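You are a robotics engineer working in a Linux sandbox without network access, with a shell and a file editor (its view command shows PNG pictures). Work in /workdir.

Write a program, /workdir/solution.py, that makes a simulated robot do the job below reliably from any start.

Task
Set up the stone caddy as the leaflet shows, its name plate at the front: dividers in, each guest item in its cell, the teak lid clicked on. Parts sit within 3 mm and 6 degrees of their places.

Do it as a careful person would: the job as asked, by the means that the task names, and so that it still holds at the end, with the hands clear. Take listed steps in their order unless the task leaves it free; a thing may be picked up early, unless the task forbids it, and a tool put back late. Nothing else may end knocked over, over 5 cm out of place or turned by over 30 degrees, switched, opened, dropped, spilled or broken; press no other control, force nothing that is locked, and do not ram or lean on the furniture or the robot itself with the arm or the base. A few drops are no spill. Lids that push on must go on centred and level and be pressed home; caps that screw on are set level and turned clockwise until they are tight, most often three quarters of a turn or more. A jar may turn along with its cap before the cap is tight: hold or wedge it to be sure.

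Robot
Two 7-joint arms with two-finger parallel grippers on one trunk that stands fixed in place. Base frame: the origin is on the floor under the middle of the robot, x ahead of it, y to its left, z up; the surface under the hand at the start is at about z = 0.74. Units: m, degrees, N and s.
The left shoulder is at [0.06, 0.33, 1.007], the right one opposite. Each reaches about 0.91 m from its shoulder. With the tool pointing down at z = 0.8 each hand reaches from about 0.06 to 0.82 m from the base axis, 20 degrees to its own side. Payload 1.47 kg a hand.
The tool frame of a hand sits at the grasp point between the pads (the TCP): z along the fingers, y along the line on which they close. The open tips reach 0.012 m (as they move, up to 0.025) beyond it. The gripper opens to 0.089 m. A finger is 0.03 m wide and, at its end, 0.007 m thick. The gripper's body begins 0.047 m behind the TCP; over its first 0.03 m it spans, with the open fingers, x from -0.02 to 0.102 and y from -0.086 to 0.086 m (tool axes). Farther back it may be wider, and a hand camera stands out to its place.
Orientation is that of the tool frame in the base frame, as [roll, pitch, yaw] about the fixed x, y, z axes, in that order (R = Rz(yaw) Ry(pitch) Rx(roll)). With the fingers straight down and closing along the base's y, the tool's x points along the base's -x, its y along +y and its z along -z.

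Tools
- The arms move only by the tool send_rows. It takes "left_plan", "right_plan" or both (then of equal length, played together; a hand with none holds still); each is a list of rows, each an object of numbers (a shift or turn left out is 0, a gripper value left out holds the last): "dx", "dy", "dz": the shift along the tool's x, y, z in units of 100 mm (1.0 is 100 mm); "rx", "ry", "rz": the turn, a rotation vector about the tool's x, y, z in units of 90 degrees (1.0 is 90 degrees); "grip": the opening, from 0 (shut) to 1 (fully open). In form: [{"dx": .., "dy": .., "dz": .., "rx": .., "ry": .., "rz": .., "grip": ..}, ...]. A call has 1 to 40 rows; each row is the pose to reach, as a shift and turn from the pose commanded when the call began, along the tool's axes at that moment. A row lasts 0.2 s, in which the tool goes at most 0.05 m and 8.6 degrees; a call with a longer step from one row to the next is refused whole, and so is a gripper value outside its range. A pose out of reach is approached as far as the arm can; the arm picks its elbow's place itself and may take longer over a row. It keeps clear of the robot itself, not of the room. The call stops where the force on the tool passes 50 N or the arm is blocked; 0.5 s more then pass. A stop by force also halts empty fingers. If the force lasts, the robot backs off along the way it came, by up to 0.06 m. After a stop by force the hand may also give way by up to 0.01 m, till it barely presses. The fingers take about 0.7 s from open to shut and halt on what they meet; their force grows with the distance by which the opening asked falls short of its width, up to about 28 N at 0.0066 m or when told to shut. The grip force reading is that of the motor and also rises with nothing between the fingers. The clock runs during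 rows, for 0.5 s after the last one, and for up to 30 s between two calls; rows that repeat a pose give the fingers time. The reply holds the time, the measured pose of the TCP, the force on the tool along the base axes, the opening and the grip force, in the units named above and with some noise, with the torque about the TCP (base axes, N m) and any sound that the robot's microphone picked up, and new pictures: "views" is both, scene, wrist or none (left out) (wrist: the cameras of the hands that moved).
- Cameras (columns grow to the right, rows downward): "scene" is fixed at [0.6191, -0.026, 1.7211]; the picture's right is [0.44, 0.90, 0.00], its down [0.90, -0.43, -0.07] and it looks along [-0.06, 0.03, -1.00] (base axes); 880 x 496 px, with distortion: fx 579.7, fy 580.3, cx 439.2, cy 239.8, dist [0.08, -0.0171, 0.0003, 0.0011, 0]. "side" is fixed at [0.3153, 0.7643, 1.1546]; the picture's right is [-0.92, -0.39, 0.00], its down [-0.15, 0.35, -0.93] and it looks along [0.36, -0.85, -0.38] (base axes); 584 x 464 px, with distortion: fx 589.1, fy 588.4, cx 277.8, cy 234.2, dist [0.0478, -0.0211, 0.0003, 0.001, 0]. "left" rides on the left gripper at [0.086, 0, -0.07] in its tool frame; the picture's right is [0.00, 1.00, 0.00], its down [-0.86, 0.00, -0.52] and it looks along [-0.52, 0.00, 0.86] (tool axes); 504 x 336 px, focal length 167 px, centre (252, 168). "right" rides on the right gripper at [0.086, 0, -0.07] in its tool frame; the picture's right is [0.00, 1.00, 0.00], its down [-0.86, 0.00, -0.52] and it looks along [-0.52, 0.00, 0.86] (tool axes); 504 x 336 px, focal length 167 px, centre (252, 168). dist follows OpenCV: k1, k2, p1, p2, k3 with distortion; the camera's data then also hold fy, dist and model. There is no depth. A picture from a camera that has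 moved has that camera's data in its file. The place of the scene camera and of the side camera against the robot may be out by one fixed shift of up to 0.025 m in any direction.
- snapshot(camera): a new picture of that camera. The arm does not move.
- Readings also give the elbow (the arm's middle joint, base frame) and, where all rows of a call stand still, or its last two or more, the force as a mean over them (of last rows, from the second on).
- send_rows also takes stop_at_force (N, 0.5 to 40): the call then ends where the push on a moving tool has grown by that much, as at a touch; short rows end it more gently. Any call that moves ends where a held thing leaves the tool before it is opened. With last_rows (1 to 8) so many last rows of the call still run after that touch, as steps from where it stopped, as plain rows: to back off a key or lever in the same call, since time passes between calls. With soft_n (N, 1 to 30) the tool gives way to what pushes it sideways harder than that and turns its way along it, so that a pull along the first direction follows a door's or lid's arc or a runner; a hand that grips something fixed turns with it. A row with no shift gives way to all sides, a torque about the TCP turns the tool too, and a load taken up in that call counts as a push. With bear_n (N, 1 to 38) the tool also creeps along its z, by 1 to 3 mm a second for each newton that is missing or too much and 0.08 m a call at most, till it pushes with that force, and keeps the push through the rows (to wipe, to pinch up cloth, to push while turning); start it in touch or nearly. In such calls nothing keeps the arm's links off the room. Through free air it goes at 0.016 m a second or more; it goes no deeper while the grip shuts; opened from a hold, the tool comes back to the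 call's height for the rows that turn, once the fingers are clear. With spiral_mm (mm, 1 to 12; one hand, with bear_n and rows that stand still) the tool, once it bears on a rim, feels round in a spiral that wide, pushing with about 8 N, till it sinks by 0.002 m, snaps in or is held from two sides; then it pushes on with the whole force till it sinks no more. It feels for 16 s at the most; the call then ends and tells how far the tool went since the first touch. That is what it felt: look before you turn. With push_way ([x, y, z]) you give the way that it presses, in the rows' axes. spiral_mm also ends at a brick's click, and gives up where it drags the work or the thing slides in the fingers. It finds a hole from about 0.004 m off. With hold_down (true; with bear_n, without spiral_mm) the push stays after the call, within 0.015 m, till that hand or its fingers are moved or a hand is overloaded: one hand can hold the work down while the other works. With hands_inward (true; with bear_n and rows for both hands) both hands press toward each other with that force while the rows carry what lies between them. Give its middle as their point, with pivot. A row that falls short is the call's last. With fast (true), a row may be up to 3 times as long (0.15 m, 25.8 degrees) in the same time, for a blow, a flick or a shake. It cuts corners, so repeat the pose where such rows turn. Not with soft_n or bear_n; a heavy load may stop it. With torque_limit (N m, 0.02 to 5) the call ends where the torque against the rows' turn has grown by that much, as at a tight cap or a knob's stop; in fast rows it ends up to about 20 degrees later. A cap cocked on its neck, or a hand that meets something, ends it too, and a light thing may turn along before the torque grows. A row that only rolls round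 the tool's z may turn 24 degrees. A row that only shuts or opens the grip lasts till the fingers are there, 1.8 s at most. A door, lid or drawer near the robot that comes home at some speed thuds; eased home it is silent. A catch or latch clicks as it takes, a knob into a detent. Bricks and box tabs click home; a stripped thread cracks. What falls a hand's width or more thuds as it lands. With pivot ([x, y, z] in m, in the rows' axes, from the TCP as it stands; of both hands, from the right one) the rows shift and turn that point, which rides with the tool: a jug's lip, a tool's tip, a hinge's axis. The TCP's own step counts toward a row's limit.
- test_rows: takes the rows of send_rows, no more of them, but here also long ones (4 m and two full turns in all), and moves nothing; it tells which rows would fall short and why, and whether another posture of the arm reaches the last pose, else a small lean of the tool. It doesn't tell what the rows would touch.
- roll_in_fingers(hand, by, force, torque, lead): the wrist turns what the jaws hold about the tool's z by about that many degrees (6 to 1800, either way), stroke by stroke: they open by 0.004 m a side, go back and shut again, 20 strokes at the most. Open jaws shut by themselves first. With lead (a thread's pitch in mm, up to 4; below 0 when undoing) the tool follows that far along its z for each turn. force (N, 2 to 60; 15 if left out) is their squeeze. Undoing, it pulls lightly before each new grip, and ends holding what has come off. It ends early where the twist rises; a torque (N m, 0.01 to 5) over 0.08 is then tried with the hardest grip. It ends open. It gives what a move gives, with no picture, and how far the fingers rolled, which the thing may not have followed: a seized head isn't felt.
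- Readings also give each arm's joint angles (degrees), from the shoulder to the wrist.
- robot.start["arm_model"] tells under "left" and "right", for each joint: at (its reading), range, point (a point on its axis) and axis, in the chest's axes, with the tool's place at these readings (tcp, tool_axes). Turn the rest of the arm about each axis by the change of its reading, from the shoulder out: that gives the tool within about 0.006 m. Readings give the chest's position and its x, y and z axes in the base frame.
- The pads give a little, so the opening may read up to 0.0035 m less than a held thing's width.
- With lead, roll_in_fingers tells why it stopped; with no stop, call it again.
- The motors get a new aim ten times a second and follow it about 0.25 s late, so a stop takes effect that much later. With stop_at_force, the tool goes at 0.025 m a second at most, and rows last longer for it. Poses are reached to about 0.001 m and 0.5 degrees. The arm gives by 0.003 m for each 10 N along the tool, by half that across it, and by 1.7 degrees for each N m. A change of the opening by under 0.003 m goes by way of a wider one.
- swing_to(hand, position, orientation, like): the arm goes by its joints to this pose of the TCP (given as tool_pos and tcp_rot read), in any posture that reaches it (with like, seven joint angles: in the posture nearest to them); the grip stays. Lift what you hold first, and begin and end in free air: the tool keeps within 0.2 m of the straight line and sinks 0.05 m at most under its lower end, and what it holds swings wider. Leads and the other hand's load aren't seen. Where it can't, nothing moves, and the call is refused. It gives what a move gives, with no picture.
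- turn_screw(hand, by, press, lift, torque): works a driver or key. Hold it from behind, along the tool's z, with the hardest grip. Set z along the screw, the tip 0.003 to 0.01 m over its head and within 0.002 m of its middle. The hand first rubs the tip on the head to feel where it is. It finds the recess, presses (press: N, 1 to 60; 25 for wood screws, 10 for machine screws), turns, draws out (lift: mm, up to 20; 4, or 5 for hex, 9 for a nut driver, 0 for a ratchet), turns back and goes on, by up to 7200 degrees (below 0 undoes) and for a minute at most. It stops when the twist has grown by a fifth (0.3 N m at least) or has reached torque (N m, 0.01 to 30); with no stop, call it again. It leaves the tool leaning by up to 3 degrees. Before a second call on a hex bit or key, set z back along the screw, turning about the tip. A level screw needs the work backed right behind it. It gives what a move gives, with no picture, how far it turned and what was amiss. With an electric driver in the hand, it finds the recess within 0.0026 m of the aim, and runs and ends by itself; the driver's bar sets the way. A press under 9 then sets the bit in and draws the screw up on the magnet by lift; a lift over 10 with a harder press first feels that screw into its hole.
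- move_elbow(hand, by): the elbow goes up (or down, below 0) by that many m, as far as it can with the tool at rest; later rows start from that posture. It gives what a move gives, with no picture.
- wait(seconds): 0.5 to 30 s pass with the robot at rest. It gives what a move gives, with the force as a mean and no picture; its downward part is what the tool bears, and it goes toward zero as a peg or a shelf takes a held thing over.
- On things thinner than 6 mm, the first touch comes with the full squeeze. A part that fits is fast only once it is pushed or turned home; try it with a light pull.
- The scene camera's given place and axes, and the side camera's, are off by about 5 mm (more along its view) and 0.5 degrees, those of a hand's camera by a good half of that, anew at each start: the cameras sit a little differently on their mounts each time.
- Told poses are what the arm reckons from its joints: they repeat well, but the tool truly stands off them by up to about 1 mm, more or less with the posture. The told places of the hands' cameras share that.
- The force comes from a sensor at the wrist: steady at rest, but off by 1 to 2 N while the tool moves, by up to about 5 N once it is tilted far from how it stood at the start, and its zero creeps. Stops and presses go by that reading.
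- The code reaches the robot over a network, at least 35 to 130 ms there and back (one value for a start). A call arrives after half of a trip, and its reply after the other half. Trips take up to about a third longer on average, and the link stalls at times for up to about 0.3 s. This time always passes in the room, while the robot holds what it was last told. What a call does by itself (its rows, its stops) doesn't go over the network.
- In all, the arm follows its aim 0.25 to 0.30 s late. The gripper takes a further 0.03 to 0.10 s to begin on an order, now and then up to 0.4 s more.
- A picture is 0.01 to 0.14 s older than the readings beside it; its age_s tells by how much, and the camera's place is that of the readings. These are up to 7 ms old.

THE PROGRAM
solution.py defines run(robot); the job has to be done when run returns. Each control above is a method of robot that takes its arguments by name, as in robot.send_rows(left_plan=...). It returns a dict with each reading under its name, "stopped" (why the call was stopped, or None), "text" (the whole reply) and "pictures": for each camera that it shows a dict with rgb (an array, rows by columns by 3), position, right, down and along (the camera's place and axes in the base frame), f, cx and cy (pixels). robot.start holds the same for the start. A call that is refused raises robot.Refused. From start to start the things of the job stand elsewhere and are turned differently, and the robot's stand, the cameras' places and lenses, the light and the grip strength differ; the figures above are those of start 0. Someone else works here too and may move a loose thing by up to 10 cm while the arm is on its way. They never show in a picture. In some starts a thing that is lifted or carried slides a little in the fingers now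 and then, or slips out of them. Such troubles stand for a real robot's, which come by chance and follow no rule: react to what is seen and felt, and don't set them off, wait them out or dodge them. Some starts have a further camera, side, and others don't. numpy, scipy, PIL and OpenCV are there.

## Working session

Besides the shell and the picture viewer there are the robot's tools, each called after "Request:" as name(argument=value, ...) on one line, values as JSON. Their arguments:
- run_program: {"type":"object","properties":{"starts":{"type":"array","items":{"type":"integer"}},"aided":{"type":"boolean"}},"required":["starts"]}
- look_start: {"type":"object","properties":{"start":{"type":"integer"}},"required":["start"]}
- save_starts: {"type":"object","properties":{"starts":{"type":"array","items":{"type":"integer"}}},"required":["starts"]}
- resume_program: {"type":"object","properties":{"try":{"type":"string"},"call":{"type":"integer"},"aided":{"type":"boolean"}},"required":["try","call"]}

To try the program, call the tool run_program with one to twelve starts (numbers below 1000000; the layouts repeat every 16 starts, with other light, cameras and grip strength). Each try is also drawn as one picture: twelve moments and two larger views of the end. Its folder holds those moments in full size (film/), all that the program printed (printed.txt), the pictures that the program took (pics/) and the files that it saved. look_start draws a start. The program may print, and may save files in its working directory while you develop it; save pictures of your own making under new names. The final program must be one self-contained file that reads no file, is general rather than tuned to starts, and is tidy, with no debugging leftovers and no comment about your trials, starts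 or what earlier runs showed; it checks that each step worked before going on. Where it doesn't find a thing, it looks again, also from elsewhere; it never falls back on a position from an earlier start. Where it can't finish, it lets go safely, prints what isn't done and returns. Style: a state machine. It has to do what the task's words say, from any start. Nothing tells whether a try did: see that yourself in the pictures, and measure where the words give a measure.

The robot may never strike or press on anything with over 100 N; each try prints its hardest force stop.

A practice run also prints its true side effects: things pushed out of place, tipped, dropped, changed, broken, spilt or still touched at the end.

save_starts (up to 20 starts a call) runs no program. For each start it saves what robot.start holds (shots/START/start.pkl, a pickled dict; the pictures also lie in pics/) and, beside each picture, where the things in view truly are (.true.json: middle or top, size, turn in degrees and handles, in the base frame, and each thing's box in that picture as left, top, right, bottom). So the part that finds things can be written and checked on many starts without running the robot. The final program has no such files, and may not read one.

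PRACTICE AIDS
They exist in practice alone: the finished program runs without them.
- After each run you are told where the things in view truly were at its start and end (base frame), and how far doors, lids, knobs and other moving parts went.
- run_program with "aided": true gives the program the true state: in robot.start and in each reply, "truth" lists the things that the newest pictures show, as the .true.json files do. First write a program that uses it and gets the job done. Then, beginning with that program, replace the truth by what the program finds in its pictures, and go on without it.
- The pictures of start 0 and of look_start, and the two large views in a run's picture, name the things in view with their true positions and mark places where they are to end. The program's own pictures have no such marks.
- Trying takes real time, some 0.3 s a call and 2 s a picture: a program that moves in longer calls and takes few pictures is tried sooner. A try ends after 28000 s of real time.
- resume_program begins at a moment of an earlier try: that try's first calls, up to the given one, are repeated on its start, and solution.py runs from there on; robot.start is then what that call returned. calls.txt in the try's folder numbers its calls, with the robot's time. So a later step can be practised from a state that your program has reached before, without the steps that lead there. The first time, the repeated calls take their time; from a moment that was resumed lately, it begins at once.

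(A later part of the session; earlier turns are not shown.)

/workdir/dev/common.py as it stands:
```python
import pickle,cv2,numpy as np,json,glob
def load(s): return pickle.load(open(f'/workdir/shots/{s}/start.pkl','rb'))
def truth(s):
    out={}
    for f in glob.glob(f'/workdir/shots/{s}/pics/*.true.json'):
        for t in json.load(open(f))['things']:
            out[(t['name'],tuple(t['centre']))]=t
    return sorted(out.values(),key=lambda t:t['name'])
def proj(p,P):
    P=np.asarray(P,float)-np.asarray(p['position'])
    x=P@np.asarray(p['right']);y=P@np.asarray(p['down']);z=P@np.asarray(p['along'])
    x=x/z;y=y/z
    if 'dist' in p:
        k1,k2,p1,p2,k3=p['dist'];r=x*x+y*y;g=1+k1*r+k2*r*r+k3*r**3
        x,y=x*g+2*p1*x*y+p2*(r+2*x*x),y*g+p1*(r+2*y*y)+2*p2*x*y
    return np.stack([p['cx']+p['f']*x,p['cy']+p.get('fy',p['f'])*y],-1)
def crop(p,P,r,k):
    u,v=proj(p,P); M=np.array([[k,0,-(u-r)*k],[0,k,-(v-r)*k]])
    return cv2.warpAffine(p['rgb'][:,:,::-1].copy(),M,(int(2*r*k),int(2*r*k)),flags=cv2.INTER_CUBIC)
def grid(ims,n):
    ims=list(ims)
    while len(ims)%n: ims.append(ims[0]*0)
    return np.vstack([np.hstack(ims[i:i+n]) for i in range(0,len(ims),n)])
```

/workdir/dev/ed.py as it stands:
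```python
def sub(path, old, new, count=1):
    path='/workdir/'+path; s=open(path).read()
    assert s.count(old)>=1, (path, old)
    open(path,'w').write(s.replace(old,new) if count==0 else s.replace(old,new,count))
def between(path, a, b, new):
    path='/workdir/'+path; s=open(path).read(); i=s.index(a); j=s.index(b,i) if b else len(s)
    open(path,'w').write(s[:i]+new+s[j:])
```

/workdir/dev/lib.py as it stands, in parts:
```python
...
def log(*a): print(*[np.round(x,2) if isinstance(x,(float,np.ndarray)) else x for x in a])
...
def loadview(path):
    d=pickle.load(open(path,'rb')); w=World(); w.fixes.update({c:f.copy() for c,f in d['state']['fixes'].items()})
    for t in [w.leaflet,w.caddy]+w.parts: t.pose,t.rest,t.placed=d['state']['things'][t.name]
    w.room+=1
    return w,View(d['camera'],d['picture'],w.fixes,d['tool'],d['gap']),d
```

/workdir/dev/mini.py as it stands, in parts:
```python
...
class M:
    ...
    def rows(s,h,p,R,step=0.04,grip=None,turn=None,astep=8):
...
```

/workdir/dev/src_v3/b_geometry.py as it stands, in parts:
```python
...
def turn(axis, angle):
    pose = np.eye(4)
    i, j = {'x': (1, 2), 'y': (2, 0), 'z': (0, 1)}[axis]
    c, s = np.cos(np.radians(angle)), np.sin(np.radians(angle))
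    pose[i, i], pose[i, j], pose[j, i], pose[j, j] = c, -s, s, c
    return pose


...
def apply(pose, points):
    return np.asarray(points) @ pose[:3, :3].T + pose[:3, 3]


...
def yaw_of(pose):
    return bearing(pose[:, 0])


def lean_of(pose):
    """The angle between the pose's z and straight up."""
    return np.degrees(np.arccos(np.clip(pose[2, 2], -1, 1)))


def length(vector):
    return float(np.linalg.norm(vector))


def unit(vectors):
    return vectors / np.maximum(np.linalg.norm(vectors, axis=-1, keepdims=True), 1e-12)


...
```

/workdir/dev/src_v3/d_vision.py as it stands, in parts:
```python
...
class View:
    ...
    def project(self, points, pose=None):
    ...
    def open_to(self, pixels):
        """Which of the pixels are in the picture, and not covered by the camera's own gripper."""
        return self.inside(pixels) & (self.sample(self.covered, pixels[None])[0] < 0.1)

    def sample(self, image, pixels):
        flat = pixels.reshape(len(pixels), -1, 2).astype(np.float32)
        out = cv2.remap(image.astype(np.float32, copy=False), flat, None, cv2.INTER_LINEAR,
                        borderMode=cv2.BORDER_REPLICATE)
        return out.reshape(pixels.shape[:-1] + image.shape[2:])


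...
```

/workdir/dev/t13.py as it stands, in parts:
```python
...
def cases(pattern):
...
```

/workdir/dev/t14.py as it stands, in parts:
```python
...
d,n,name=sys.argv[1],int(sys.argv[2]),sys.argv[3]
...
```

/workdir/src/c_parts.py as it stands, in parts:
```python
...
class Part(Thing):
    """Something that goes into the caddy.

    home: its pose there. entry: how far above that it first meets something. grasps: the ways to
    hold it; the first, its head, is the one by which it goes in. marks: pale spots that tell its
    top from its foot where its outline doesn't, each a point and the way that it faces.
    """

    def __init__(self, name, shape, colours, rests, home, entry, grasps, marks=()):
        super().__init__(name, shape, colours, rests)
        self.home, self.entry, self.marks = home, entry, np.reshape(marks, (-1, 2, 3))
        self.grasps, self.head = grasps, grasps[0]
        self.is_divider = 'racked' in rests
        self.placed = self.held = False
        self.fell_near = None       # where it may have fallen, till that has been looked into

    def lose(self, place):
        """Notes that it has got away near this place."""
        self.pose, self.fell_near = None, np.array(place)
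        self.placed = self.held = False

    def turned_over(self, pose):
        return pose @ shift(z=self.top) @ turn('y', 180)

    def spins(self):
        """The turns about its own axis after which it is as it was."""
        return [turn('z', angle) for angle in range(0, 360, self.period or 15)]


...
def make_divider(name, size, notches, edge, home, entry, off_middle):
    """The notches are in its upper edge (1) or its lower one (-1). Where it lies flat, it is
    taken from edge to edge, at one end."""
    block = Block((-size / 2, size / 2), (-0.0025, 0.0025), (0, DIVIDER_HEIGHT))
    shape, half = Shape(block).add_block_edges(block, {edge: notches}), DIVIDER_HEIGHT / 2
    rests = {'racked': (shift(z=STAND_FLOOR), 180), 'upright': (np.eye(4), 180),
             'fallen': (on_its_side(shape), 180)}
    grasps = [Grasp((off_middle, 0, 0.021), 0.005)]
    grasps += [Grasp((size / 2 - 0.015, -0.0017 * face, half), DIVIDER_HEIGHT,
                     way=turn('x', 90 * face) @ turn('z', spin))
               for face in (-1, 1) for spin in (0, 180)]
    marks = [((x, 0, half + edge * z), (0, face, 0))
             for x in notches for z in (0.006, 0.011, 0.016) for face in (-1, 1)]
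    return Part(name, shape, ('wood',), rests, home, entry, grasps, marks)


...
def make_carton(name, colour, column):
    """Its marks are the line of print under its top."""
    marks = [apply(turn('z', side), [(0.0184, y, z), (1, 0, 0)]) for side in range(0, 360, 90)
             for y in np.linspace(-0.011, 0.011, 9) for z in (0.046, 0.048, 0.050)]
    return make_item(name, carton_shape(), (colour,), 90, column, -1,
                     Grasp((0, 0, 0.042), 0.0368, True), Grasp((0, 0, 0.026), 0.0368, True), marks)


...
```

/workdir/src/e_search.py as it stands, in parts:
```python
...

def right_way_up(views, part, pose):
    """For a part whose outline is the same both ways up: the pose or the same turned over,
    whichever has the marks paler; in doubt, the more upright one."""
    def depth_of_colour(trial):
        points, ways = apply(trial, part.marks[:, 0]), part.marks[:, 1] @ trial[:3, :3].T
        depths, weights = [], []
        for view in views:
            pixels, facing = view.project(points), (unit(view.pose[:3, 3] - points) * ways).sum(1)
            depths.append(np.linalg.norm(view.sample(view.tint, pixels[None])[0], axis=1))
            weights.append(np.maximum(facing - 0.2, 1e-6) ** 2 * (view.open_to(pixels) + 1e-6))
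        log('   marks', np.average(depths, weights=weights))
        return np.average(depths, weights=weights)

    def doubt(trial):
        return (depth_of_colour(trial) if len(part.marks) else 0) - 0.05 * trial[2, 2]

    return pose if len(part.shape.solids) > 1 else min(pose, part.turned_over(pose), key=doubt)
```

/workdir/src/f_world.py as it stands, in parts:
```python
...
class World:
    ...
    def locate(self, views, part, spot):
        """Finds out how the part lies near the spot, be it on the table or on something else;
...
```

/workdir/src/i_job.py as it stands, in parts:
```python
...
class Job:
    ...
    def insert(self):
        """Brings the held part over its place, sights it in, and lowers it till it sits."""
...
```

```bash
cd /workdir; cat dev/show.sh; cat dev/lib.py; cat dev/t14.py; cat dev/ed.py; ls dev; grep -h -n "INJECTED\|slipped\|left the tool\|dragged\|SKIPPED" runs/025_*/log.txt | cut -c1-220
```

```text
#!/bin/bash
# show.sh run from to [more grep -v patterns]
grep -v -e ' find ' -e ' merit scene' -e '> survey' -e '> choose' -e '> check' -e '> recover' /workdir/runs/$1/log.txt | awk -v a=$2 -v b=$3 '$1>=a && $1<=b' | awk '/ locate /{n++; if(n>2) next} !/ locate /{n=0} {print}' | sed 's/the commanded pose is now the measured one//; s/first short divider/S1/g; s/second short divider/S2/g; s/long divider/L/g' | cut -c1-165
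import glob,pickle,json
exec(''.join(open(f).read() for f in sorted(glob.glob('/workdir/src/[a-y]_*.py'))))
from common import load,truth,grid
def told_tool(d,h):
    T=shift(*d[h+'_tool_pos']);T[:3,:3]=Rotation.from_euler('xyz',d[h+'_tcp_rot'],degrees=True).as_matrix();return T
def overlay(view,matches,k=3,box=None,extra=()):
    im=cv2.resize(view.rgb[:,:,::-1].astype(np.uint8),None,fx=k,fy=k,interpolation=cv2.INTER_CUBIC)
    allp=[]
    for v,e,pts,pix,nrm,_ in matches:
        if v is not view: continue
        pose=e.frame(v)@e.pose
        P=e.shape.edges(apply(inverse(pose),v.pose[:3,3]))[0]
        for q in v.project(apply(pose,P)): cv2.circle(im,tuple(np.int32(np.round((q+.5)*k-.5))),1,(0,0,255),-1)
        if len(pts)==0: continue
        miss=((v.project(apply(pose,pts))-pix)*nrm).sum(1)
        for q,m in zip(pix,miss): cv2.circle(im,tuple(np.int32(np.round((q+.5)*k-.5))),1,(0,255,0) if abs(m)<.8 else (0,255,255),-1)
        if e.colours!=('finger',): allp.append(pix)
    if box and allp:
        c=(np.vstack(allp).min(0)+np.vstack(allp).max(0))/2*k
        im=cv2.warpAffine(im,np.array([[1,0,-int(c[0]-box/2)],[0,1,-int(c[1]-box/2)]],float),(box,box))
    return im
def misses(matches):
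    return [((v.project(apply(e.frame(v)@e.pose,pts))-pix)*nrm).sum(1) for v,e,pts,pix,nrm,_ in matches]
NM={'shampoo':'guest shampoo bottle','body lotion':'guest body lotion bottle','shower gel':'guest shower gel bottle','bath salts':'bath salts box','shower cap':'shower cap box','cotton jar':'cotton jar','teak lid':'teak lid','long divider':'long divider','first short divider':'short divider','second short divider':'short divider','caddy':'stone caddy'}
def outline(v,things,col=(0,255,0)):
    im=v.rgb[:,:,::-1].astype(np.uint8).copy()
    for th in things:
        mask,win=v.silhouette(th.shape,th.pose); full=np.zeros(v.size,np.uint8); full[win]=mask
        cv2.drawContours(im,cv2.findContours(full,0,1)[0],-1,col,1)
    return im
def surveyed(pic,T):
    w=World(); v=View('scene',pic,w.fixes); w.survey(v)
    t=[t for t in T if t['name']=='stone caddy'][0]; P=standing(*t['centre'][:2],TABLE,t['yaw'])
    v.fixes['scene'][:3]=-v.told[:3,:3].T@(w.caddy.pose[:3,3]-P[:3,3])
    fit([(v,[Estimate(w.caddy.shape,w.caddy.colours,P,np.zeros(6))])],camera_spread=(.02,.02,.015,.5,.5,.5))
    for th in w.known(): th.pose=None
    w.caddy.pose=P; w.survey(v); w.chart_room(v); w.front_known=True
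    return w,v
def log(*a): print(*[np.round(x,2) if isinstance(x,(float,np.ndarray)) else x for x in a])
class Fake:
    def __init__(s): s.start=load(0)
def hands(): return [Hand(Fake(),'left',1),Hand(Fake(),'right',-1)]
def true_world(s):
    T=truth(s); w,v=surveyed(load(s)['pictures']['scene'],T); return w,v
def loadview(path):
    d=pickle.load(open(path,'rb')); w=World(); w.fixes.update({c:f.copy() for c,f in d['state']['fixes'].items()})
    for t in [w.leaflet,w.caddy]+w.parts: t.pose,t.rest,t.placed=d['state']['things'][t.name]
    w.room+=1
    return w,View(d['camera'],d['picture'],w.fixes,d['tool'],d['gap']),d
import sys; sys.path.insert(0,'/workdir/dev')
from lib import *
d,n,name=sys.argv[1],int(sys.argv[2]),sys.argv[3]
fs=[f for f in sorted(glob.glob(f'/workdir/runs/{d}/views/[0-9]*.pkl')) if int(f[-7:-4])<=n][-3:]
L=[loadview(f) for f in fs]; w=L[-1][0]; views=[v for _,v,_ in L]
for v in views: v.fixes=w.fixes
part=[p for p in w.parts if p.name==name][0]; part.pose=None
spot=np.mean([v.tool[:3,3] for v in views],0)
ss=[Search(v,part,w.known(part)) for v in views]
sp=coloured_space(ss,spot); print(len(sp),np.median(sp,0),sp.min(0),sp.max(0))
w.locate(views,part,spot)
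rows=[]
for s in ss:
    im=outline(s.view,[part] if part.pose is not None else [])
    m=s.view.rgb[:,:,::-1].astype(np.uint8).copy(); m[s.blind]//=2; m[s.own]=(255,0,255)
    rows.append(np.vstack([im,m])[:,52:452])
cv2.imwrite('/workdir/dev/out/a.png',np.hstack(rows))
def sub(path, old, new, count=1):
    path='/workdir/'+path; s=open(path).read()
    assert s.count(old)>=1, (path, old)
    open(path,'w').write(s.replace(old,new) if count==0 else s.replace(old,new,count))
def between(path, a, b, new):
    path='/workdir/'+path; s=open(path).read(); i=s.index(a); j=s.index(b,i) if b else len(s)
    open(path,'w').write(s[:i]+new+s[j:])
build.sh
cal1.py
cal2.py
cal3.py
col.py
common.py
dbg.py
drop.py
e1.py
e2.py
e3.py
e4.py
e5.py
e6.py
e7.py
e8.py
e_lid1.py
e_x.py
ed.py
lib.py
m2.py
mini.py
montage.py
out
show.sh
src_v1
src_v2
src_v3
t1.py
t10.py
t11.py
t12.py
t13.py
t14.py
t15.py
t2.py
t3.py
t4.py
t5.py
t6.py
t7.py
t8.py
t9.py
175:317 #124   ! send_rows stopped in row 8 (left hand): the held thing left the tool; the commanded pose is now the measured one {}
176:317 #124   EXC Setback('the left hand was stopped: stopped in row 8 (left hand): the held thing left the tool; the commanded pose is now the measured one')
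232:488 #202 INJECTED drop shampoo row 10 of 19 from goal [-81.07 6.23 40.00]
282:633 #268   ! send_rows stopped in row 9 (left hand): the held thing left the tool; the commanded pose is now the measured one {}
283:633 #268   EXC Setback('the left hand was stopped: stopped in row 9 (left hand): the held thing left the tool; the commanded pose is now the measured one')
320:739 #314 INJECTED drop shower gel row 8 of 20 from goal [-135.22 -197.00 30.00]
373:923 #393   ! send_rows stopped in row 14 (left hand): the held thing left the tool; the commanded pose is now the measured one {}
374:923 #393   EXC Setback('the left hand was stopped: stopped in row 14 (left hand): the held thing left the tool; the commanded pose is now the measured one')
419:1068 #461 INJECTED drop shower cap row 19 of 27 from goal [-40.16 -1.23 30.00]
487:1328 #567 INJECTED drop cotton jar row 16 of 17 from goal [-0.00 -0.00 0.00]
158:220 #81 INJECTED drop long divider row 11 of 17 from goal [6.73 26.08 50.00]
189:321 #124   ! send_rows stopped in row 15 (left hand): the held thing left the tool; the commanded pose is now the measured one {'heard': 'thud'}
190:321 #124   EXC Setback('the left hand was stopped: stopped in row 15 (left hand): the held thing left the tool; the commanded pose is now the measured one')
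226:432 #173 INJECTED drop first short divider row 10 of 20 from goal [51.83 98.32 40.00]
263:536 #220   ! send_rows stopped in row 13 (left hand): the held thing left the tool; the commanded pose is now the measured one {'heard': 'thud'}
264:536 #220   EXC Setback('the left hand was stopped: stopped in row 13 (left hand): the held thing left the tool; the commanded pose is now the measured one')
189:231 #83 INJECTED drop long divider row 18 of 29 from goal [12.87 94.88 50.00]
240:416 #159 INJECTED drop first short divider row 14 of 19 from goal [-0.00 0.00 40.00]
439:1091 #352 SKIPPED first short divider
116:124 #46   ! send_rows stopped in row 8 (left hand): the held thing left the tool; the commanded pose is now the measured one {}
117:124 #46   EXC Setback('the left hand was stopped: stopped in row 8 (left hand): the held thing left the tool; the commanded pose is now the measured one')
157:233 #95 INJECTED drop first short divider row 2 of 20 from goal [168.89 140.67 6.01]
353:720 #290 SKIPPED second short divider
366:775 #315 INJECTED drop shampoo row 2 of 21 from goal [-20.33 -302.16 2.99]
454:999 #415 INJECTED drop body lotion row 10 of 16 from goal [-11.79 -24.66 40.00]
521:1198 #502 INJECTED drop shower gel row 20 of 23 from goal [0.00 -0.00 33.33]
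540:1259 #529   ! send_rows stopped in row 17 (right hand): the held thing left the tool; the commanded pose is now the measured one {'heard': 'thud'}
541:1259 #529   EXC Setback('the right hand was stopped: stopped in row 17 (right hand): the held thing left the tool; the commanded pose is now the measured one')
589:1424 #598 INJECTED drop shower cap row 30 of 39 from goal [20.19 -22.77 60.00]
642:1587 #670 INJECTED drop cotton jar row 23 of 32 from goal [-22.57 -39.59 40.00]
```

```bash
cd /workdir; dev/show.sh 025_start14 380 620 | head -70; python dev/t14.py 025_start14 171 'first short divider'
```

```text
381 #144 track L [0.18 0.26 0.96] [-0.45 -0.87 -0.32] 124 134
389 #147 > pick_to_insert S1 left
397 #150 refine S1 merit 0.85 share 1.00 141 climb [-4.00 0.00] moved [-2.41 0.11] 0.29 at [635.51 287.46]
403 #153 refine S1 merit 0.83 share 0.98 213 climb [0.00 0.00] moved [0.28 -0.08] -0.01 at [635.78 287.38]
410 #157 grip S1 4.70 26.20 slant 0.00 lean 0.00 play 12.00
412 #158 > insert S1 left
416 #159 INJECTED drop S1 row 14 of 19 from goal [-0.00 0.00 40.00]
417 #160   EXC Setback('injected drop of the S1')
424 #164   TRUE missing S1 [([0.569, 0.054, 0.812], -168.0, 42), ([0.672, 0.259, 0.766], -127.0, 0)]
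424 #164 > examine S1 left
424 #164 spot 0.80 [587.00 51.00] [536.80 35.70 885.10]
446 #171 track S1 [0.58 0.04 -0.06] [0.14 -2.94 -0.38] 49 309
446 #171 locate S1 astray 1.00 0.95 440 [569.92 54.56 813.63] z [0.65 -0.13 0.75]
446 #171 locate S1 astray 1.00 0.95 440 [569.93 54.56 813.63] z [0.65 -0.13 0.75]
446 #171    marks 0.51
446 #171    marks 0.59
446 #171 > drag S1 left
476 #179   TRUE S1 [-0.92 0.44 -1.63] tilt 41
476 #179 > examine S1 left
500 #187 track S1 [0.08 0.08 -0.48] [-0.62 -0.67 0.35] 30 251
500 #187 locate S1 astray 1.00 0.94 512 [569.81 55.17 813.50] z [0.64 -0.11 0.76]
500 #187 locate S1 astray 1.00 0.94 513 [569.81 55.17 813.50] z [0.64 -0.11 0.76]
500 #187    marks 0.52
500 #187    marks 0.59
500 #187 > drag S1 left
528 #194   TRUE S1 [-0.81 -0.17 -0.50] tilt 41
528 #194 > examine S1 left
551 #201 track S1 [-0.48 -0.16 0.53] [-0.31 -0.78 2.32] 37 324
551 #201 locate S1 astray 1.00 0.92 540 [569.57 55.34 813.84] z [0.65 -0.09 0.76]
551 #201 locate S1 astray 1.00 0.92 540 [569.57 55.34 813.85] z [0.65 -0.09 0.76]
551 #201    marks 0.47
551 #201    marks 0.59
551 #201 > drag S1 left
578 #208   TRUE S1 [-0.57 -0.34 -0.84] tilt 41
578 #208 > examine S1 left
600 #215 track S1 [0.49 0.12 -1.12] [-0.31 0.12 -0.15] 32 294
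600 #215 locate S1 astray 1.00 0.95 440 [569.64 55.38 813.46] z [0.64 -0.10 0.76]
600 #215 locate S1 astray 1.00 0.95 440 [569.64 55.38 813.46] z [0.64 -0.10 0.76]
600 #215    marks 0.52
600 #215    marks 0.58
600 #215 > drag S1 left
250 [0.58473333 0.05626667 0.806     ] [0.52473333 0.04426667 0.766     ] [0.61273333 0.06426667 0.854     ]
locate first short divider astray 1.0 0.95 440 [569.92  54.56 813.63] z [ 0.65 -0.13  0.75]
locate first short divider astray 1.0 0.95 440 [569.92  54.56 813.63] z [ 0.65 -0.13  0.75]
locate first short divider astray 1.0 0.95 440 [569.92  54.56 813.63] z [ 0.65 -0.13  0.75]
locate first short divider astray 1.0 0.95 440 [569.93  54.56 813.63] z [ 0.65 -0.13  0.75]
locate first short divider astray 1.0 0.95 440 [569.92  54.55 813.63] z [ 0.65 -0.13  0.75]
locate first short divider astray 1.0 0.94 421 [569.9   54.55 813.61] z [-0.65  0.13 -0.75]
   marks 0.51
   marks 0.59
```

View /workdir/dev/out/a.png

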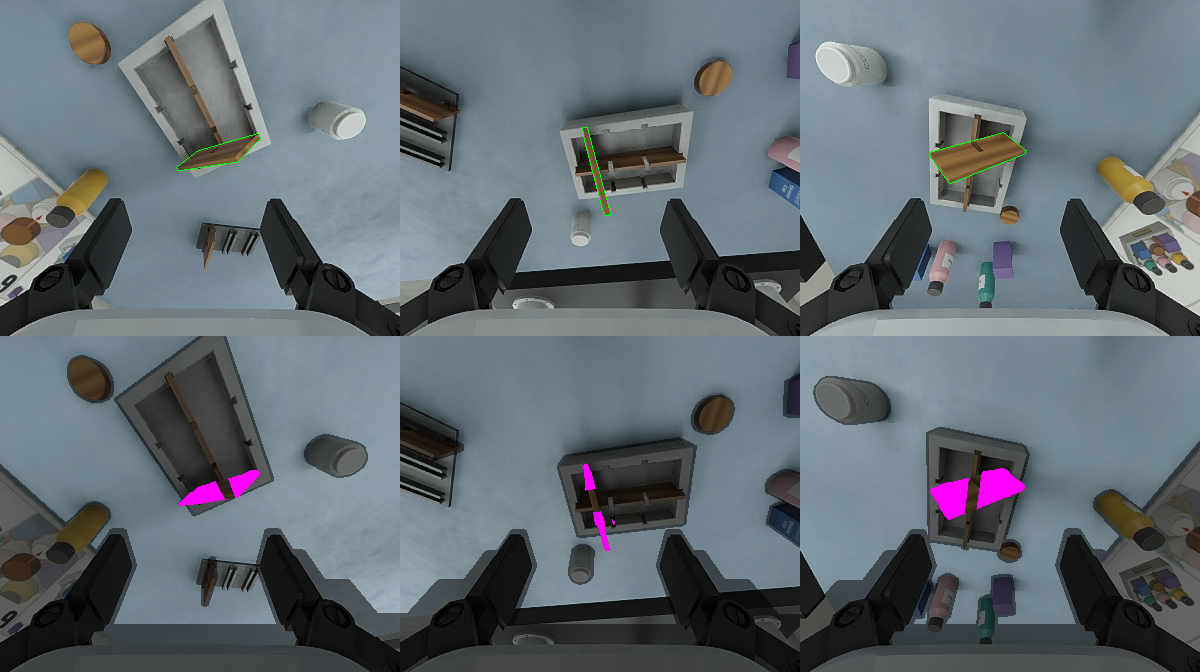

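```bash
cd /workdir; nproc; dev/show.sh 025_start15 225 480 | head -60; python dev/t14.py 025_start15 161 'second short divider' | tail -3; python - <<'E'
import cv2
im=cv2.imread('/workdir/dev/out/a.png')
cv2.imwrite('/workdir/dev/out/b.png',cv2.resize(im[:336],None,fx=1.5,fy=1.5,interpolation=cv2.INTER_CUBIC))
E
cat shots/0/pics/*scene.true.json | python -c "import json,sys; d=json.load(sys.stdin); [print(t) for t in (d if isinstance(d,list) else d['things']) if 'stand' in t['name'] or 'divider' in t['name']]"
```

```text
2
230 #93 grip S1 4.90 26.20 slant 0.00 lean 0.00 play 12.00
231 #94 > insert S1 left
233 #95 INJECTED drop S1 row 2 of 20 from goal [168.89 140.67 6.01]
234 #96   EXC Setback('injected drop of the S1')
241 #100   TRUE missing S1 [([0.672, 0.22, 0.766], -106.0, 0), ([0.694, 0.197, 0.756], -106.0, 113)]
241 #100 > examine S1 left
265 #107 track S1 [-0.23 0.18 0.09] [-0.69 -0.83 1.29] 3 71
265 #107 locate S1 racked 0.99 0.87 421 [671.09 220.40 766.35] z [-0.00 0.00 1.00]
265 #107 locate S1 racked 0.99 0.87 421 [671.09 220.40 766.35] z [-0.00 0.00 1.00]
265 #107    marks 0.35
265 #107    marks 0.55
265 #107 > examine S2 left
293 #115 locate S2 astray 1.00 0.82 474 [693.95 197.58 757.14] z [-0.89 0.27 -0.38]
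293 #115 locate S2 astray 1.00 0.82 474 [693.95 197.57 757.14] z [-0.89 0.27 -0.38]
293 #115    marks 0.36
293 #115    marks 0.41
293 #115 > pick_to_insert S1 left
302 #117 refine S1 merit 0.85 share 1.00 141 climb [-1.00 -1.00] moved [-0.09 -0.29] -0.08 at [671.00 220.11]
308 #120 refine S1 merit 0.79 share 0.98 279 climb [0.00 0.00] moved [0.49 -0.11] -0.16 at [671.49 220.00]
313 #124 grip S1 4.90 26.80 slant 0.00 lean 0.00 play 12.00
314 #125 > insert S1 left
321 #128   true-hold [0.39 0.60 0.71] tilt 0
321 #128 hold S1 [0.29 0.00 -0.35] [-0.01 0.82 0.00] 77 80
321 #128 track caddy [-0.53 -0.26 -0.00] [-0.00 -0.00 -0.00] 394 402
337 #134 lower S1 at [0.22 0.05 -0.76] [-0.10 -0.00 0.01]
341 #138 track S1 [-0.03 -0.10 0.69] [-0.47 -0.49 -0.23] 97 102
347 #141   TRUE S2 [0.05 -0.58 -1.14] tilt 113
347 #141 > pick_to_shift S2 left
357 #144 refine S2 merit 0.92 share 0.98 170 climb [0.00 0.00] moved [-0.78 -0.08] -0.08 at [710.90 192.16]
363 #147 refine S2 merit 0.90 share 0.94 320 climb [0.00 0.00] moved [0.68 0.39] 0.04 at [711.57 192.55]
367 #150   EXC Setback('the fingers met something beside the S2')
374 #154   TRUE S2 [0.18 -0.92 -0.82] tilt 113
374 #154 > examine S2 left
396 #161 track S2 [0.00 -0.05 1.85] [0.17 0.18 0.08] 3 67
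396 #161 locate S2 astray 1.00 0.87 512 [693.98 197.81 756.98] z [-0.89 0.27 -0.38]
396 #161 locate S2 astray 1.00 0.87 512 [693.98 197.81 757.01] z [-0.89 0.27 -0.37]
396 #161    marks 0.37
396 #161    marks 0.32
396 #161 > pick_to_shift S2 left
408 #164 refine S2 merit 0.91 share 0.98 176 climb [0.00 0.00] moved [-0.54 -0.13] -0.07 at [675.70 203.06]
414 #167 refine S2 merit 0.91 share 0.91 326 climb [0.00 0.00] moved [0.50 0.31] -0.28 at [676.19 203.37]
418 #170   EXC Setback('the fingers met something beside the S2')
425 #174   TRUE S2 [0.10 -0.83 -0.94] tilt 113
425 #174 > examine S2 left
449 #182 track S2 [-0.00 -0.09 2.13] [0.56 -0.15 -0.10] 4 118
449 #182 locate S2 astray 1.00 0.87 470 [693.46 197.90 756.38] z [-0.89 0.27 -0.37]
449 #182 locate S2 astray 1.00 0.87 470 [693.46 197.91 756.36] z [-0.89 0.27 -0.37]
449 #182    marks 0.39
449 #182    marks 0.33
449 #182 > pick_to_shift S2 left
459 #184 refine S2 merit 0.92 share 0.66 198 climb [0.00 0.00] moved [1.17 2.08] -2.89 at [676.85 205.32]
465 #187 refine S2 merit 0.96 share 0.96 304 climb [0.00 0.00] moved [-1.19 -2.23] 2.76 at [675.65 203.09]
468 #190   EXC Setback('the fingers met something beside the S2')
476 #194   TRUE S2 [0.61 -0.71 -0.48] tilt 113
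476 #194 > examine S2 left
locate second short divider astray 1.0 0.86 512 [693.98 197.82 757.01] z [-0.89  0.27 -0.37]
   marks 0.37
   marks 0.32
{'name': 'long divider', 'centre': [0.543, 0.318, 0.766], 'size': [0.137, 0.005, 0.04], 'yaw': -86.0, 'tilt': 0, 'foot_top_z': [0.746, 0.786], 'box': [569, 115, 652, 166]}
{'name': 'short divider', 'centre': [0.587, 0.321, 0.766], 'size': [0.092, 0.005, 0.04], 'yaw': -86.0, 'tilt': 0, 'foot_top_z': [0.746, 0.786], 'box': [596, 147, 655, 183]}
{'name': 'short divider', 'centre': [0.632, 0.325, 0.766], 'size': [0.092, 0.005, 0.04], 'yaw': -86.0, 'tilt': 0, 'foot_top_z': [0.746, 0.786], 'box': [610, 171, 670, 206]}
{'name': 'divider stand', 'centre': [0.587, 0.321, 0.748], 'size': [0.08, 0.13, 0.017], 'yaw': -86.0, 'tilt': 0, 'foot_top_z': [0.74, 0.757], 'box': [578, 122, 662, 214]}
```

View /workdir/dev/out/b.png

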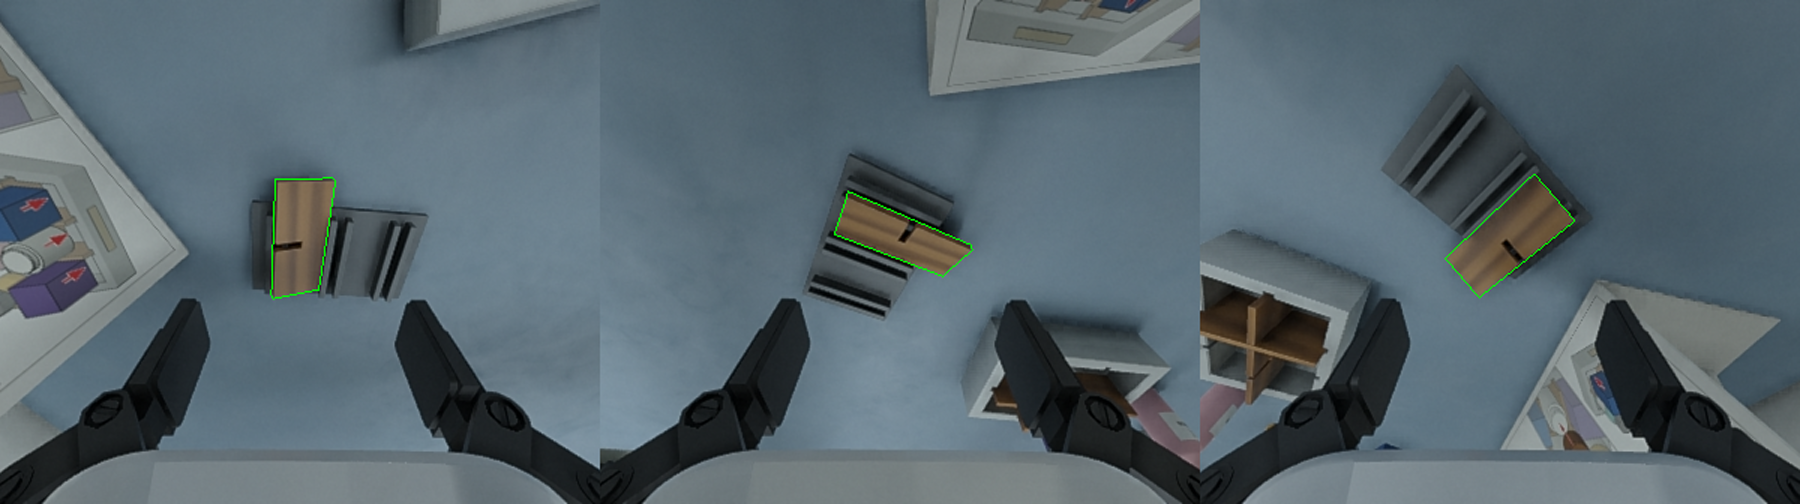

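```bash
cd /workdir; cat dev/t13.py; grep -c "marks" runs/02[1-5]*/log.txt
```

```text
import sys; sys.path.insert(0,'/workdir/dev')
from lib import *
import lib,time,re,os
from multiprocessing import Pool
lib.log=lambda *a:None
def cases(pattern):
    for lg in sorted(glob.glob(pattern)):
        d=os.path.dirname(lg); cur=None
        for line in open(lg):
            m=re.match(r'\d+ #(\d+) > examine (.*) (left|right)$',line)
            if m: cur=(int(m[1]),m[2]); continue
            m=re.match(r'\d+ #(\d+) (track|locate) ',line)
            if m and cur:
                fs=[f for f in sorted(glob.glob(d+'/views/[0-9]*.pkl')) if cur[0]<int(f[-7:-4])<=int(m[1])]
                yield fs[-3:],cur[1]; cur=None
def one(c):
    fs,name=c
    L=[loadview(f) for f in fs]; w=L[-1][0]; views=[v for _,v,_ in L]
    for v in views: v.fixes=w.fixes
    part=[p for p in w.parts if p.name==name][0]; part.pose=None
    spot=np.mean([v.tool[:3,3] for v in views],0)
    T=[t for _,_,d in L for t in (d['truth'] or []) if name.replace('first ','').replace('second ','') in t['name']]
    if not T: return '%s %s no truth'%(fs[-1][5:],name)
    t=min(T,key=lambda t:length(spot[:2]-t['centre'][:2])); t0=time.time()
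    ok=w.locate(views,part,spot+np.random.default_rng(int(os.environ.get("SEED",0))).uniform(-.01,.01,3))
    s='%s %s true %s tilt %d: '%(fs[-1][14:].replace('/views',''),name,t['centre'],t['tilt'])
    if ok: s+='%s err %.1f lean %.0f'%(part.rest,length(part.middle-t['centre'])*1000,lean_of(part.pose))
    else: s+='NOT FOUND'
    return s+' %.1fs'%(time.time()-t0)
if __name__=='__main__':
    with Pool(2) as p:
        for s in p.imap(one,list(cases(sys.argv[1]))): print(s)
runs/021_start1/log.txt:0
runs/021_start2/log.txt:0
runs/021_start3/log.txt:0
runs/021_start4/log.txt:0
runs/021_start5/log.txt:0
runs/021_start6/log.txt:0
runs/021_start7/log.txt:0
runs/021_start8/log.txt:0
runs/024_start10/log.txt:4
runs/024_start11/log.txt:0
runs/024_start12/log.txt:4
runs/024_start9/log.txt:10
runs/025_start11/log.txt:6
runs/025_start13/log.txt:8
runs/025_start14/log.txt:28
runs/025_start15/log.txt:24
```

```bash
cd /workdir; cp -r src dev/src_v4; cat > dev/t16.py <<'E'
# gather located poses of dividers and cartons, and unroll their faces
import sys; sys.path.insert(0,'/workdir/dev')
from t13 import *
def two(c):
    fs,name=c
    L=[loadview(f) for f in fs]; w=L[-1][0]; views=[v for _,v,_ in L]
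    for v in views: v.fixes=w.fixes
    part=[p for p in w.parts if p.name==name][0]; part.pose=None
    if not len(part.marks): return None
    spot=np.mean([v.tool[:3,3] for v in views],0)
    T=[t for _,_,d in L for t in (d['truth'] or []) if name.replace('first ','').replace('second ','') in t['name']]
    if not T or not w.locate(views,part,spot): return None
    t=min(T,key=lambda t:length(part.middle-t['centre']))
    return fs,name,part.pose,part.rest,t
if __name__=='__main__':
    cs=[c for c in cases(sys.argv[1]) if 'divider' in c[1] or c[1] in('bath salts','shower cap')]
    cs=[c for i,c in enumerate(cs) if not('start14' in c[0][0] and int(c[0][0][-7:-4])>200 or 'start15' in c[0][0] and 200<int(c[0][0][-7:-4])<300)]
    with Pool(2) as p: R=[r for r in p.map(two,cs) if r]
    pickle.dump(R,open(sys.argv[2],'wb'))
    for fs,name,pose,rest,t in R: print(fs[-1],name,rest,round(lean_of(pose)),t['tilt'],t['yaw'],round(yaw_of(pose)))
E
time python dev/t16.py '/workdir/runs/02[1-5]*/log.txt' dev/out/marks.pkl
```

```text
/workdir/runs/024_start10/views/098.pkl first short divider fallen 90 90 178.0 -2
/workdir/runs/024_start10/views/155.pkl first short divider upright 0 0 -58.0 122
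/workdir/runs/024_start12/views/145.pkl second short divider racked 0 0 -74.0 106
/workdir/runs/024_start12/views/506.pkl bath salts upright 0 0 40.0 40
/workdir/runs/024_start9/views/090.pkl long divider astray 99 99 -63.0 -63
/workdir/runs/024_start9/views/110.pkl long divider astray 100 99 -63.0 -63
/workdir/runs/024_start9/views/408.pkl shower cap astray 0 0 -69.0 110
/workdir/runs/024_start9/views/432.pkl shower cap astray 0 0 -69.0 -159
/workdir/runs/024_start9/views/455.pkl shower cap astray 90 90 -178.0 -178
/workdir/runs/024_start9/views/480.pkl shower cap fallen 90 90 -178.0 -178
/workdir/runs/025_start11/views/135.pkl first short divider racked 0 0 -61.0 119
/workdir/runs/025_start11/views/405.pkl bath salts astray 33 33 -175.0 86
/workdir/runs/025_start11/views/473.pkl shower cap fallen 90 90 76.0 -114
/workdir/runs/025_start13/views/093.pkl long divider astray 17 17 -83.0 97
/workdir/runs/025_start13/views/135.pkl long divider upright 0 0 58.0 58
/workdir/runs/025_start13/views/185.pkl first short divider upright 0 0 -32.0 148
/workdir/runs/025_start13/views/231.pkl second short divider astray 90 90 -62.0 118
/workdir/runs/025_start14/views/095.pkl long divider fallen 90 90 145.0 145
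/workdir/runs/025_start14/views/171.pkl first short divider astray 42 42 -168.0 -169
/workdir/runs/025_start14/views/187.pkl first short divider astray 41 41 -169.0 -169
/workdir/runs/025_start14/views/201.pkl first short divider astray 41 41 -169.0 -170
/workdir/runs/025_start15/views/057.pkl long divider racked 0 0 -107.0 73
/workdir/runs/025_start15/views/107.pkl first short divider racked 0 0 -106.0 73
/workdir/runs/025_start15/views/115.pkl second short divider astray 112 113 -106.0 -107
/workdir/runs/025_start15/views/161.pkl second short divider astray 68 113 -106.0 73
/workdir/runs/025_start15/views/182.pkl second short divider astray 68 113 -106.0 73
/workdir/runs/025_start15/views/202.pkl second short divider astray 68 113 -106.0 73
/workdir/runs/025_start15/views/540.pkl bath salts fallen 90 90 -10.0 -100
/workdir/runs/025_start15/views/610.pkl shower cap fallen 90 90 -5.0 -5
real	1m35.448s
user	2m19.750s
sys	0m0.554s
```

```bash
cd /workdir; cat > dev/t17.py <<'E'
import sys; sys.path.insert(0,'/workdir/dev')
from lib import *
R=pickle.load(open(sys.argv[1],'rb')); rows=[]
for fs,name,pose,rest,t in R:
    L=[loadview(f) for f in fs]; w=L[-1][0]; views=[v for _,v,_ in L]
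    for v in views: v.fixes=w.fixes
    part=[p for p in w.parts if p.name==name][0]
    tiles=[]
    for v in views:
        best=None
        for sp in part.spins():
            P=pose@sp; f=unit(v.pose[:3,3]-apply(P,part.shape.middle))@P[:3,1]
            if best is None or f>best[0]: best=f,P
        X,Z=np.meshgrid(np.arange(-.07,.07,.001),np.arange(.062,-.004,-.001))
        g=apply(best[1],np.dstack([X,0*X+part.shape.high[1],Z]))
        im=v.sample(v.rgb,v.project(g))[...,::-1].astype(np.uint8).copy()
        cv2.putText(im,'%.2f'%best[0],(0,10),0,.35,(0,255,255)); tiles.append(im)
    rows.append(np.hstack(tiles))
rows+=[0*rows[0]]*(-len(rows)%3)
n=len(rows)//3
cv2.imwrite('/workdir/dev/out/a.png',cv2.resize(np.hstack([np.vstack(rows[i*n:(i+1)*n]) for i in range(3)]),None,fx=1.3,fy=1.3))
E
python dev/t17.py dev/out/marks.pkl
```

```text
(no output)
```

View /workdir/dev/out/a.png

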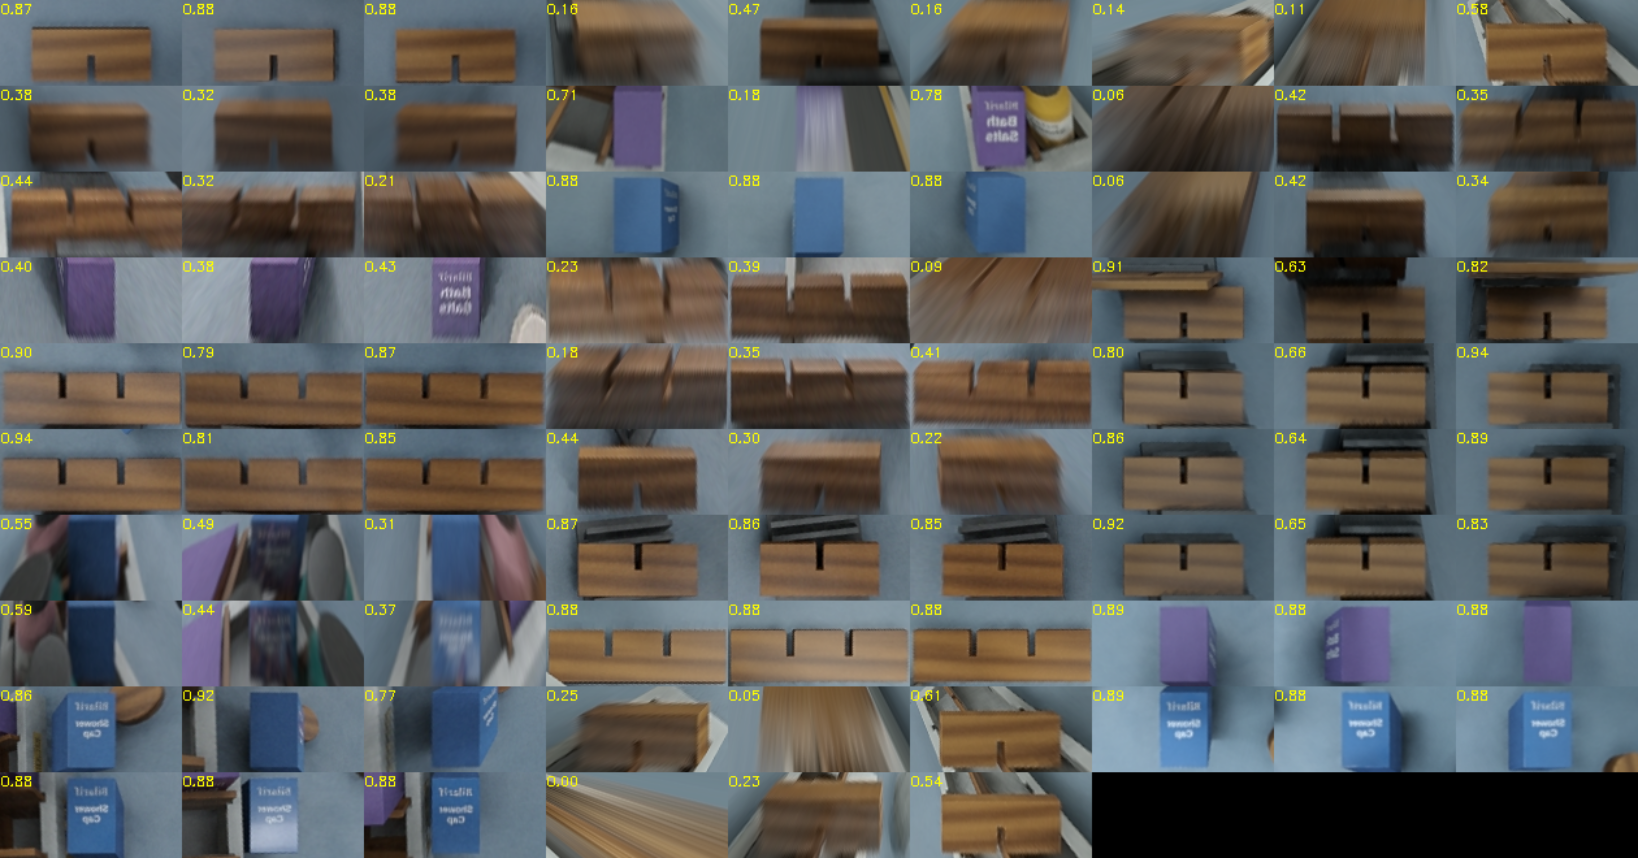

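```bash
cd /workdir; cat > /tmp/e1.py <<'E'
import sys; sys.path.insert(0,'/workdir/dev')
from ed import *
sub('src/c_parts.py','''hold it; the first, its head, is the one by which it goes in. marks: pale spots that tell its
    top from its foot where its outline doesn't, each a point and the way that it faces.''',
'''hold it; the first, its head, is the one by which it goes in. marks: spots that tell its top
    from its foot where its outline doesn't, each a point, the way that it faces, and a step that
    leads from it to plain surface on either side.''')
sub('src/c_parts.py','np.reshape(marks, (-1, 2, 3))','np.reshape(marks, (-1, 3, 3))')
sub('src/c_parts.py','''    marks = [((x, 0, half + edge * z), (0, face, 0))
''','''    marks = [((x, 0.0015 * face, half + edge * z), (0, face, 0), (0.008, 0, 0))
''')
sub('src/c_parts.py','''    marks = [apply(turn('z', side), [(0.0184, y, z), (1, 0, 0)]) for side in range(0, 360, 90)
             for y in np.linspace(-0.011, 0.011, 9) for z in (0.046, 0.048, 0.050)]''',
'''    marks = [apply(turn('z', side), [(0.0184, y, z), (1, 0, 0), (0, 0, 0.0055)])
             for side in range(0, 360, 90)
             for y in np.linspace(-0.011, 0.011, 9) for z in (0.047, 0.048, 0.049)]''')
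between('src/e_search.py','def right_way_up',None,'''def contrast_of_marks(views, part, pose):
    """How much the part's marks stand out from the surface on both sides of them."""
    points = apply(pose, part.marks[:, 0])
    ways, steps = (part.marks[:, i] @ pose[:3, :3].T for i in (1, 2))
    contrasts, weights = [], []
    for view in views:
        pixels = view.project(np.array([points, points - steps, points + steps]))
        colours = np.log(view.sample(view.rgb, pixels) + 10)
        contrasts.append(np.linalg.norm(colours[1:] - colours[0], axis=-1).min(0))
        facing = (unit(view.pose[:3, 3] - points) * ways).sum(1)
        weights.append(np.maximum(facing - 0.2, 1e-6) ** 2 * (view.open_to(pixels[0]) + 1e-6))
    log('   marks', np.average(contrasts, weights=weights))
    return np.average(contrasts, weights=weights)


def right_way_up(views, part, pose):
    """For a part whose outline is the same both ways up: the pose or the same turned over,
    whichever shows the marks better; in doubt, the more upright one."""
    def likelihood(trial):
        return (contrast_of_marks(views, part, trial) if len(part.marks) else 0) + 0.02 * trial[2, 2]

    return pose if len(part.shape.solids) > 1 else max(pose, part.turned_over(pose), key=likelihood)
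''')
E
python /tmp/e1.py; cat > dev/t18.py <<'E'
import sys; sys.path.insert(0,'/workdir/dev')
from lib import *
import lib; lib.log=lambda *a:None
R=pickle.load(open(sys.argv[1],'rb'))
for fs,name,pose,rest,t in R:
    L=[loadview(f) for f in fs]; w=L[-1][0]; views=[v for _,v,_ in L]
    for v in views: v.fixes=w.fixes
    part=[p for p in w.parts if p.name==name][0]
    print(fs[-1][14:],name,rest,round(lean_of(pose)),t['tilt'],'%.3f %.3f'%tuple(contrast_of_marks(views,part,p) for p in (pose,part.turned_over(pose))))
E
python dev/t18.py dev/out/marks.pkl
```

```text
024_start10/views/098.pkl first short divider fallen 90 90 0.846 0.041
024_start10/views/155.pkl first short divider upright 0 0 0.575 0.030
024_start12/views/145.pkl second short divider racked 0 0 0.086 0.043
024_start12/views/506.pkl bath salts upright 0 0 0.193 0.055
024_start9/views/090.pkl long divider astray 99 99 1.416 0.031
024_start9/views/110.pkl long divider astray 100 99 1.210 0.032
024_start9/views/408.pkl shower cap astray 0 0 0.113 0.128
024_start9/views/432.pkl shower cap astray 0 0 0.071 0.068
024_start9/views/455.pkl shower cap astray 90 90 0.169 0.028
024_start9/views/480.pkl shower cap fallen 90 90 0.480 0.026
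025_start11/views/135.pkl first short divider racked 0 0 0.709 0.053
025_start11/views/405.pkl bath salts astray 33 33 0.222 0.015
025_start11/views/473.pkl shower cap fallen 90 90 0.025 0.021
025_start13/views/093.pkl long divider astray 17 17 1.149 0.070
025_start13/views/135.pkl long divider upright 0 0 0.770 0.076
025_start13/views/185.pkl first short divider upright 0 0 0.633 0.056
025_start13/views/231.pkl second short divider astray 90 90 0.030 2.611
025_start14/views/095.pkl long divider fallen 90 90 0.928 0.032
025_start14/views/171.pkl first short divider astray 42 42 0.536 0.026
025_start14/views/187.pkl first short divider astray 41 41 0.608 0.026
025_start14/views/201.pkl first short divider astray 41 41 0.232 0.013
025_start15/views/057.pkl long divider racked 0 0 1.306 0.099
025_start15/views/107.pkl first short divider racked 0 0 0.636 0.056
025_start15/views/115.pkl second short divider astray 112 113 2.201 0.078
025_start15/views/161.pkl second short divider astray 68 113 0.032 2.515
025_start15/views/182.pkl second short divider astray 68 113 0.037 2.594
025_start15/views/202.pkl second short divider astray 68 113 0.040 2.315
025_start15/views/540.pkl bath salts fallen 90 90 0.019 0.027
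025_start15/views/610.pkl shower cap fallen 90 90 0.504 0.038
```

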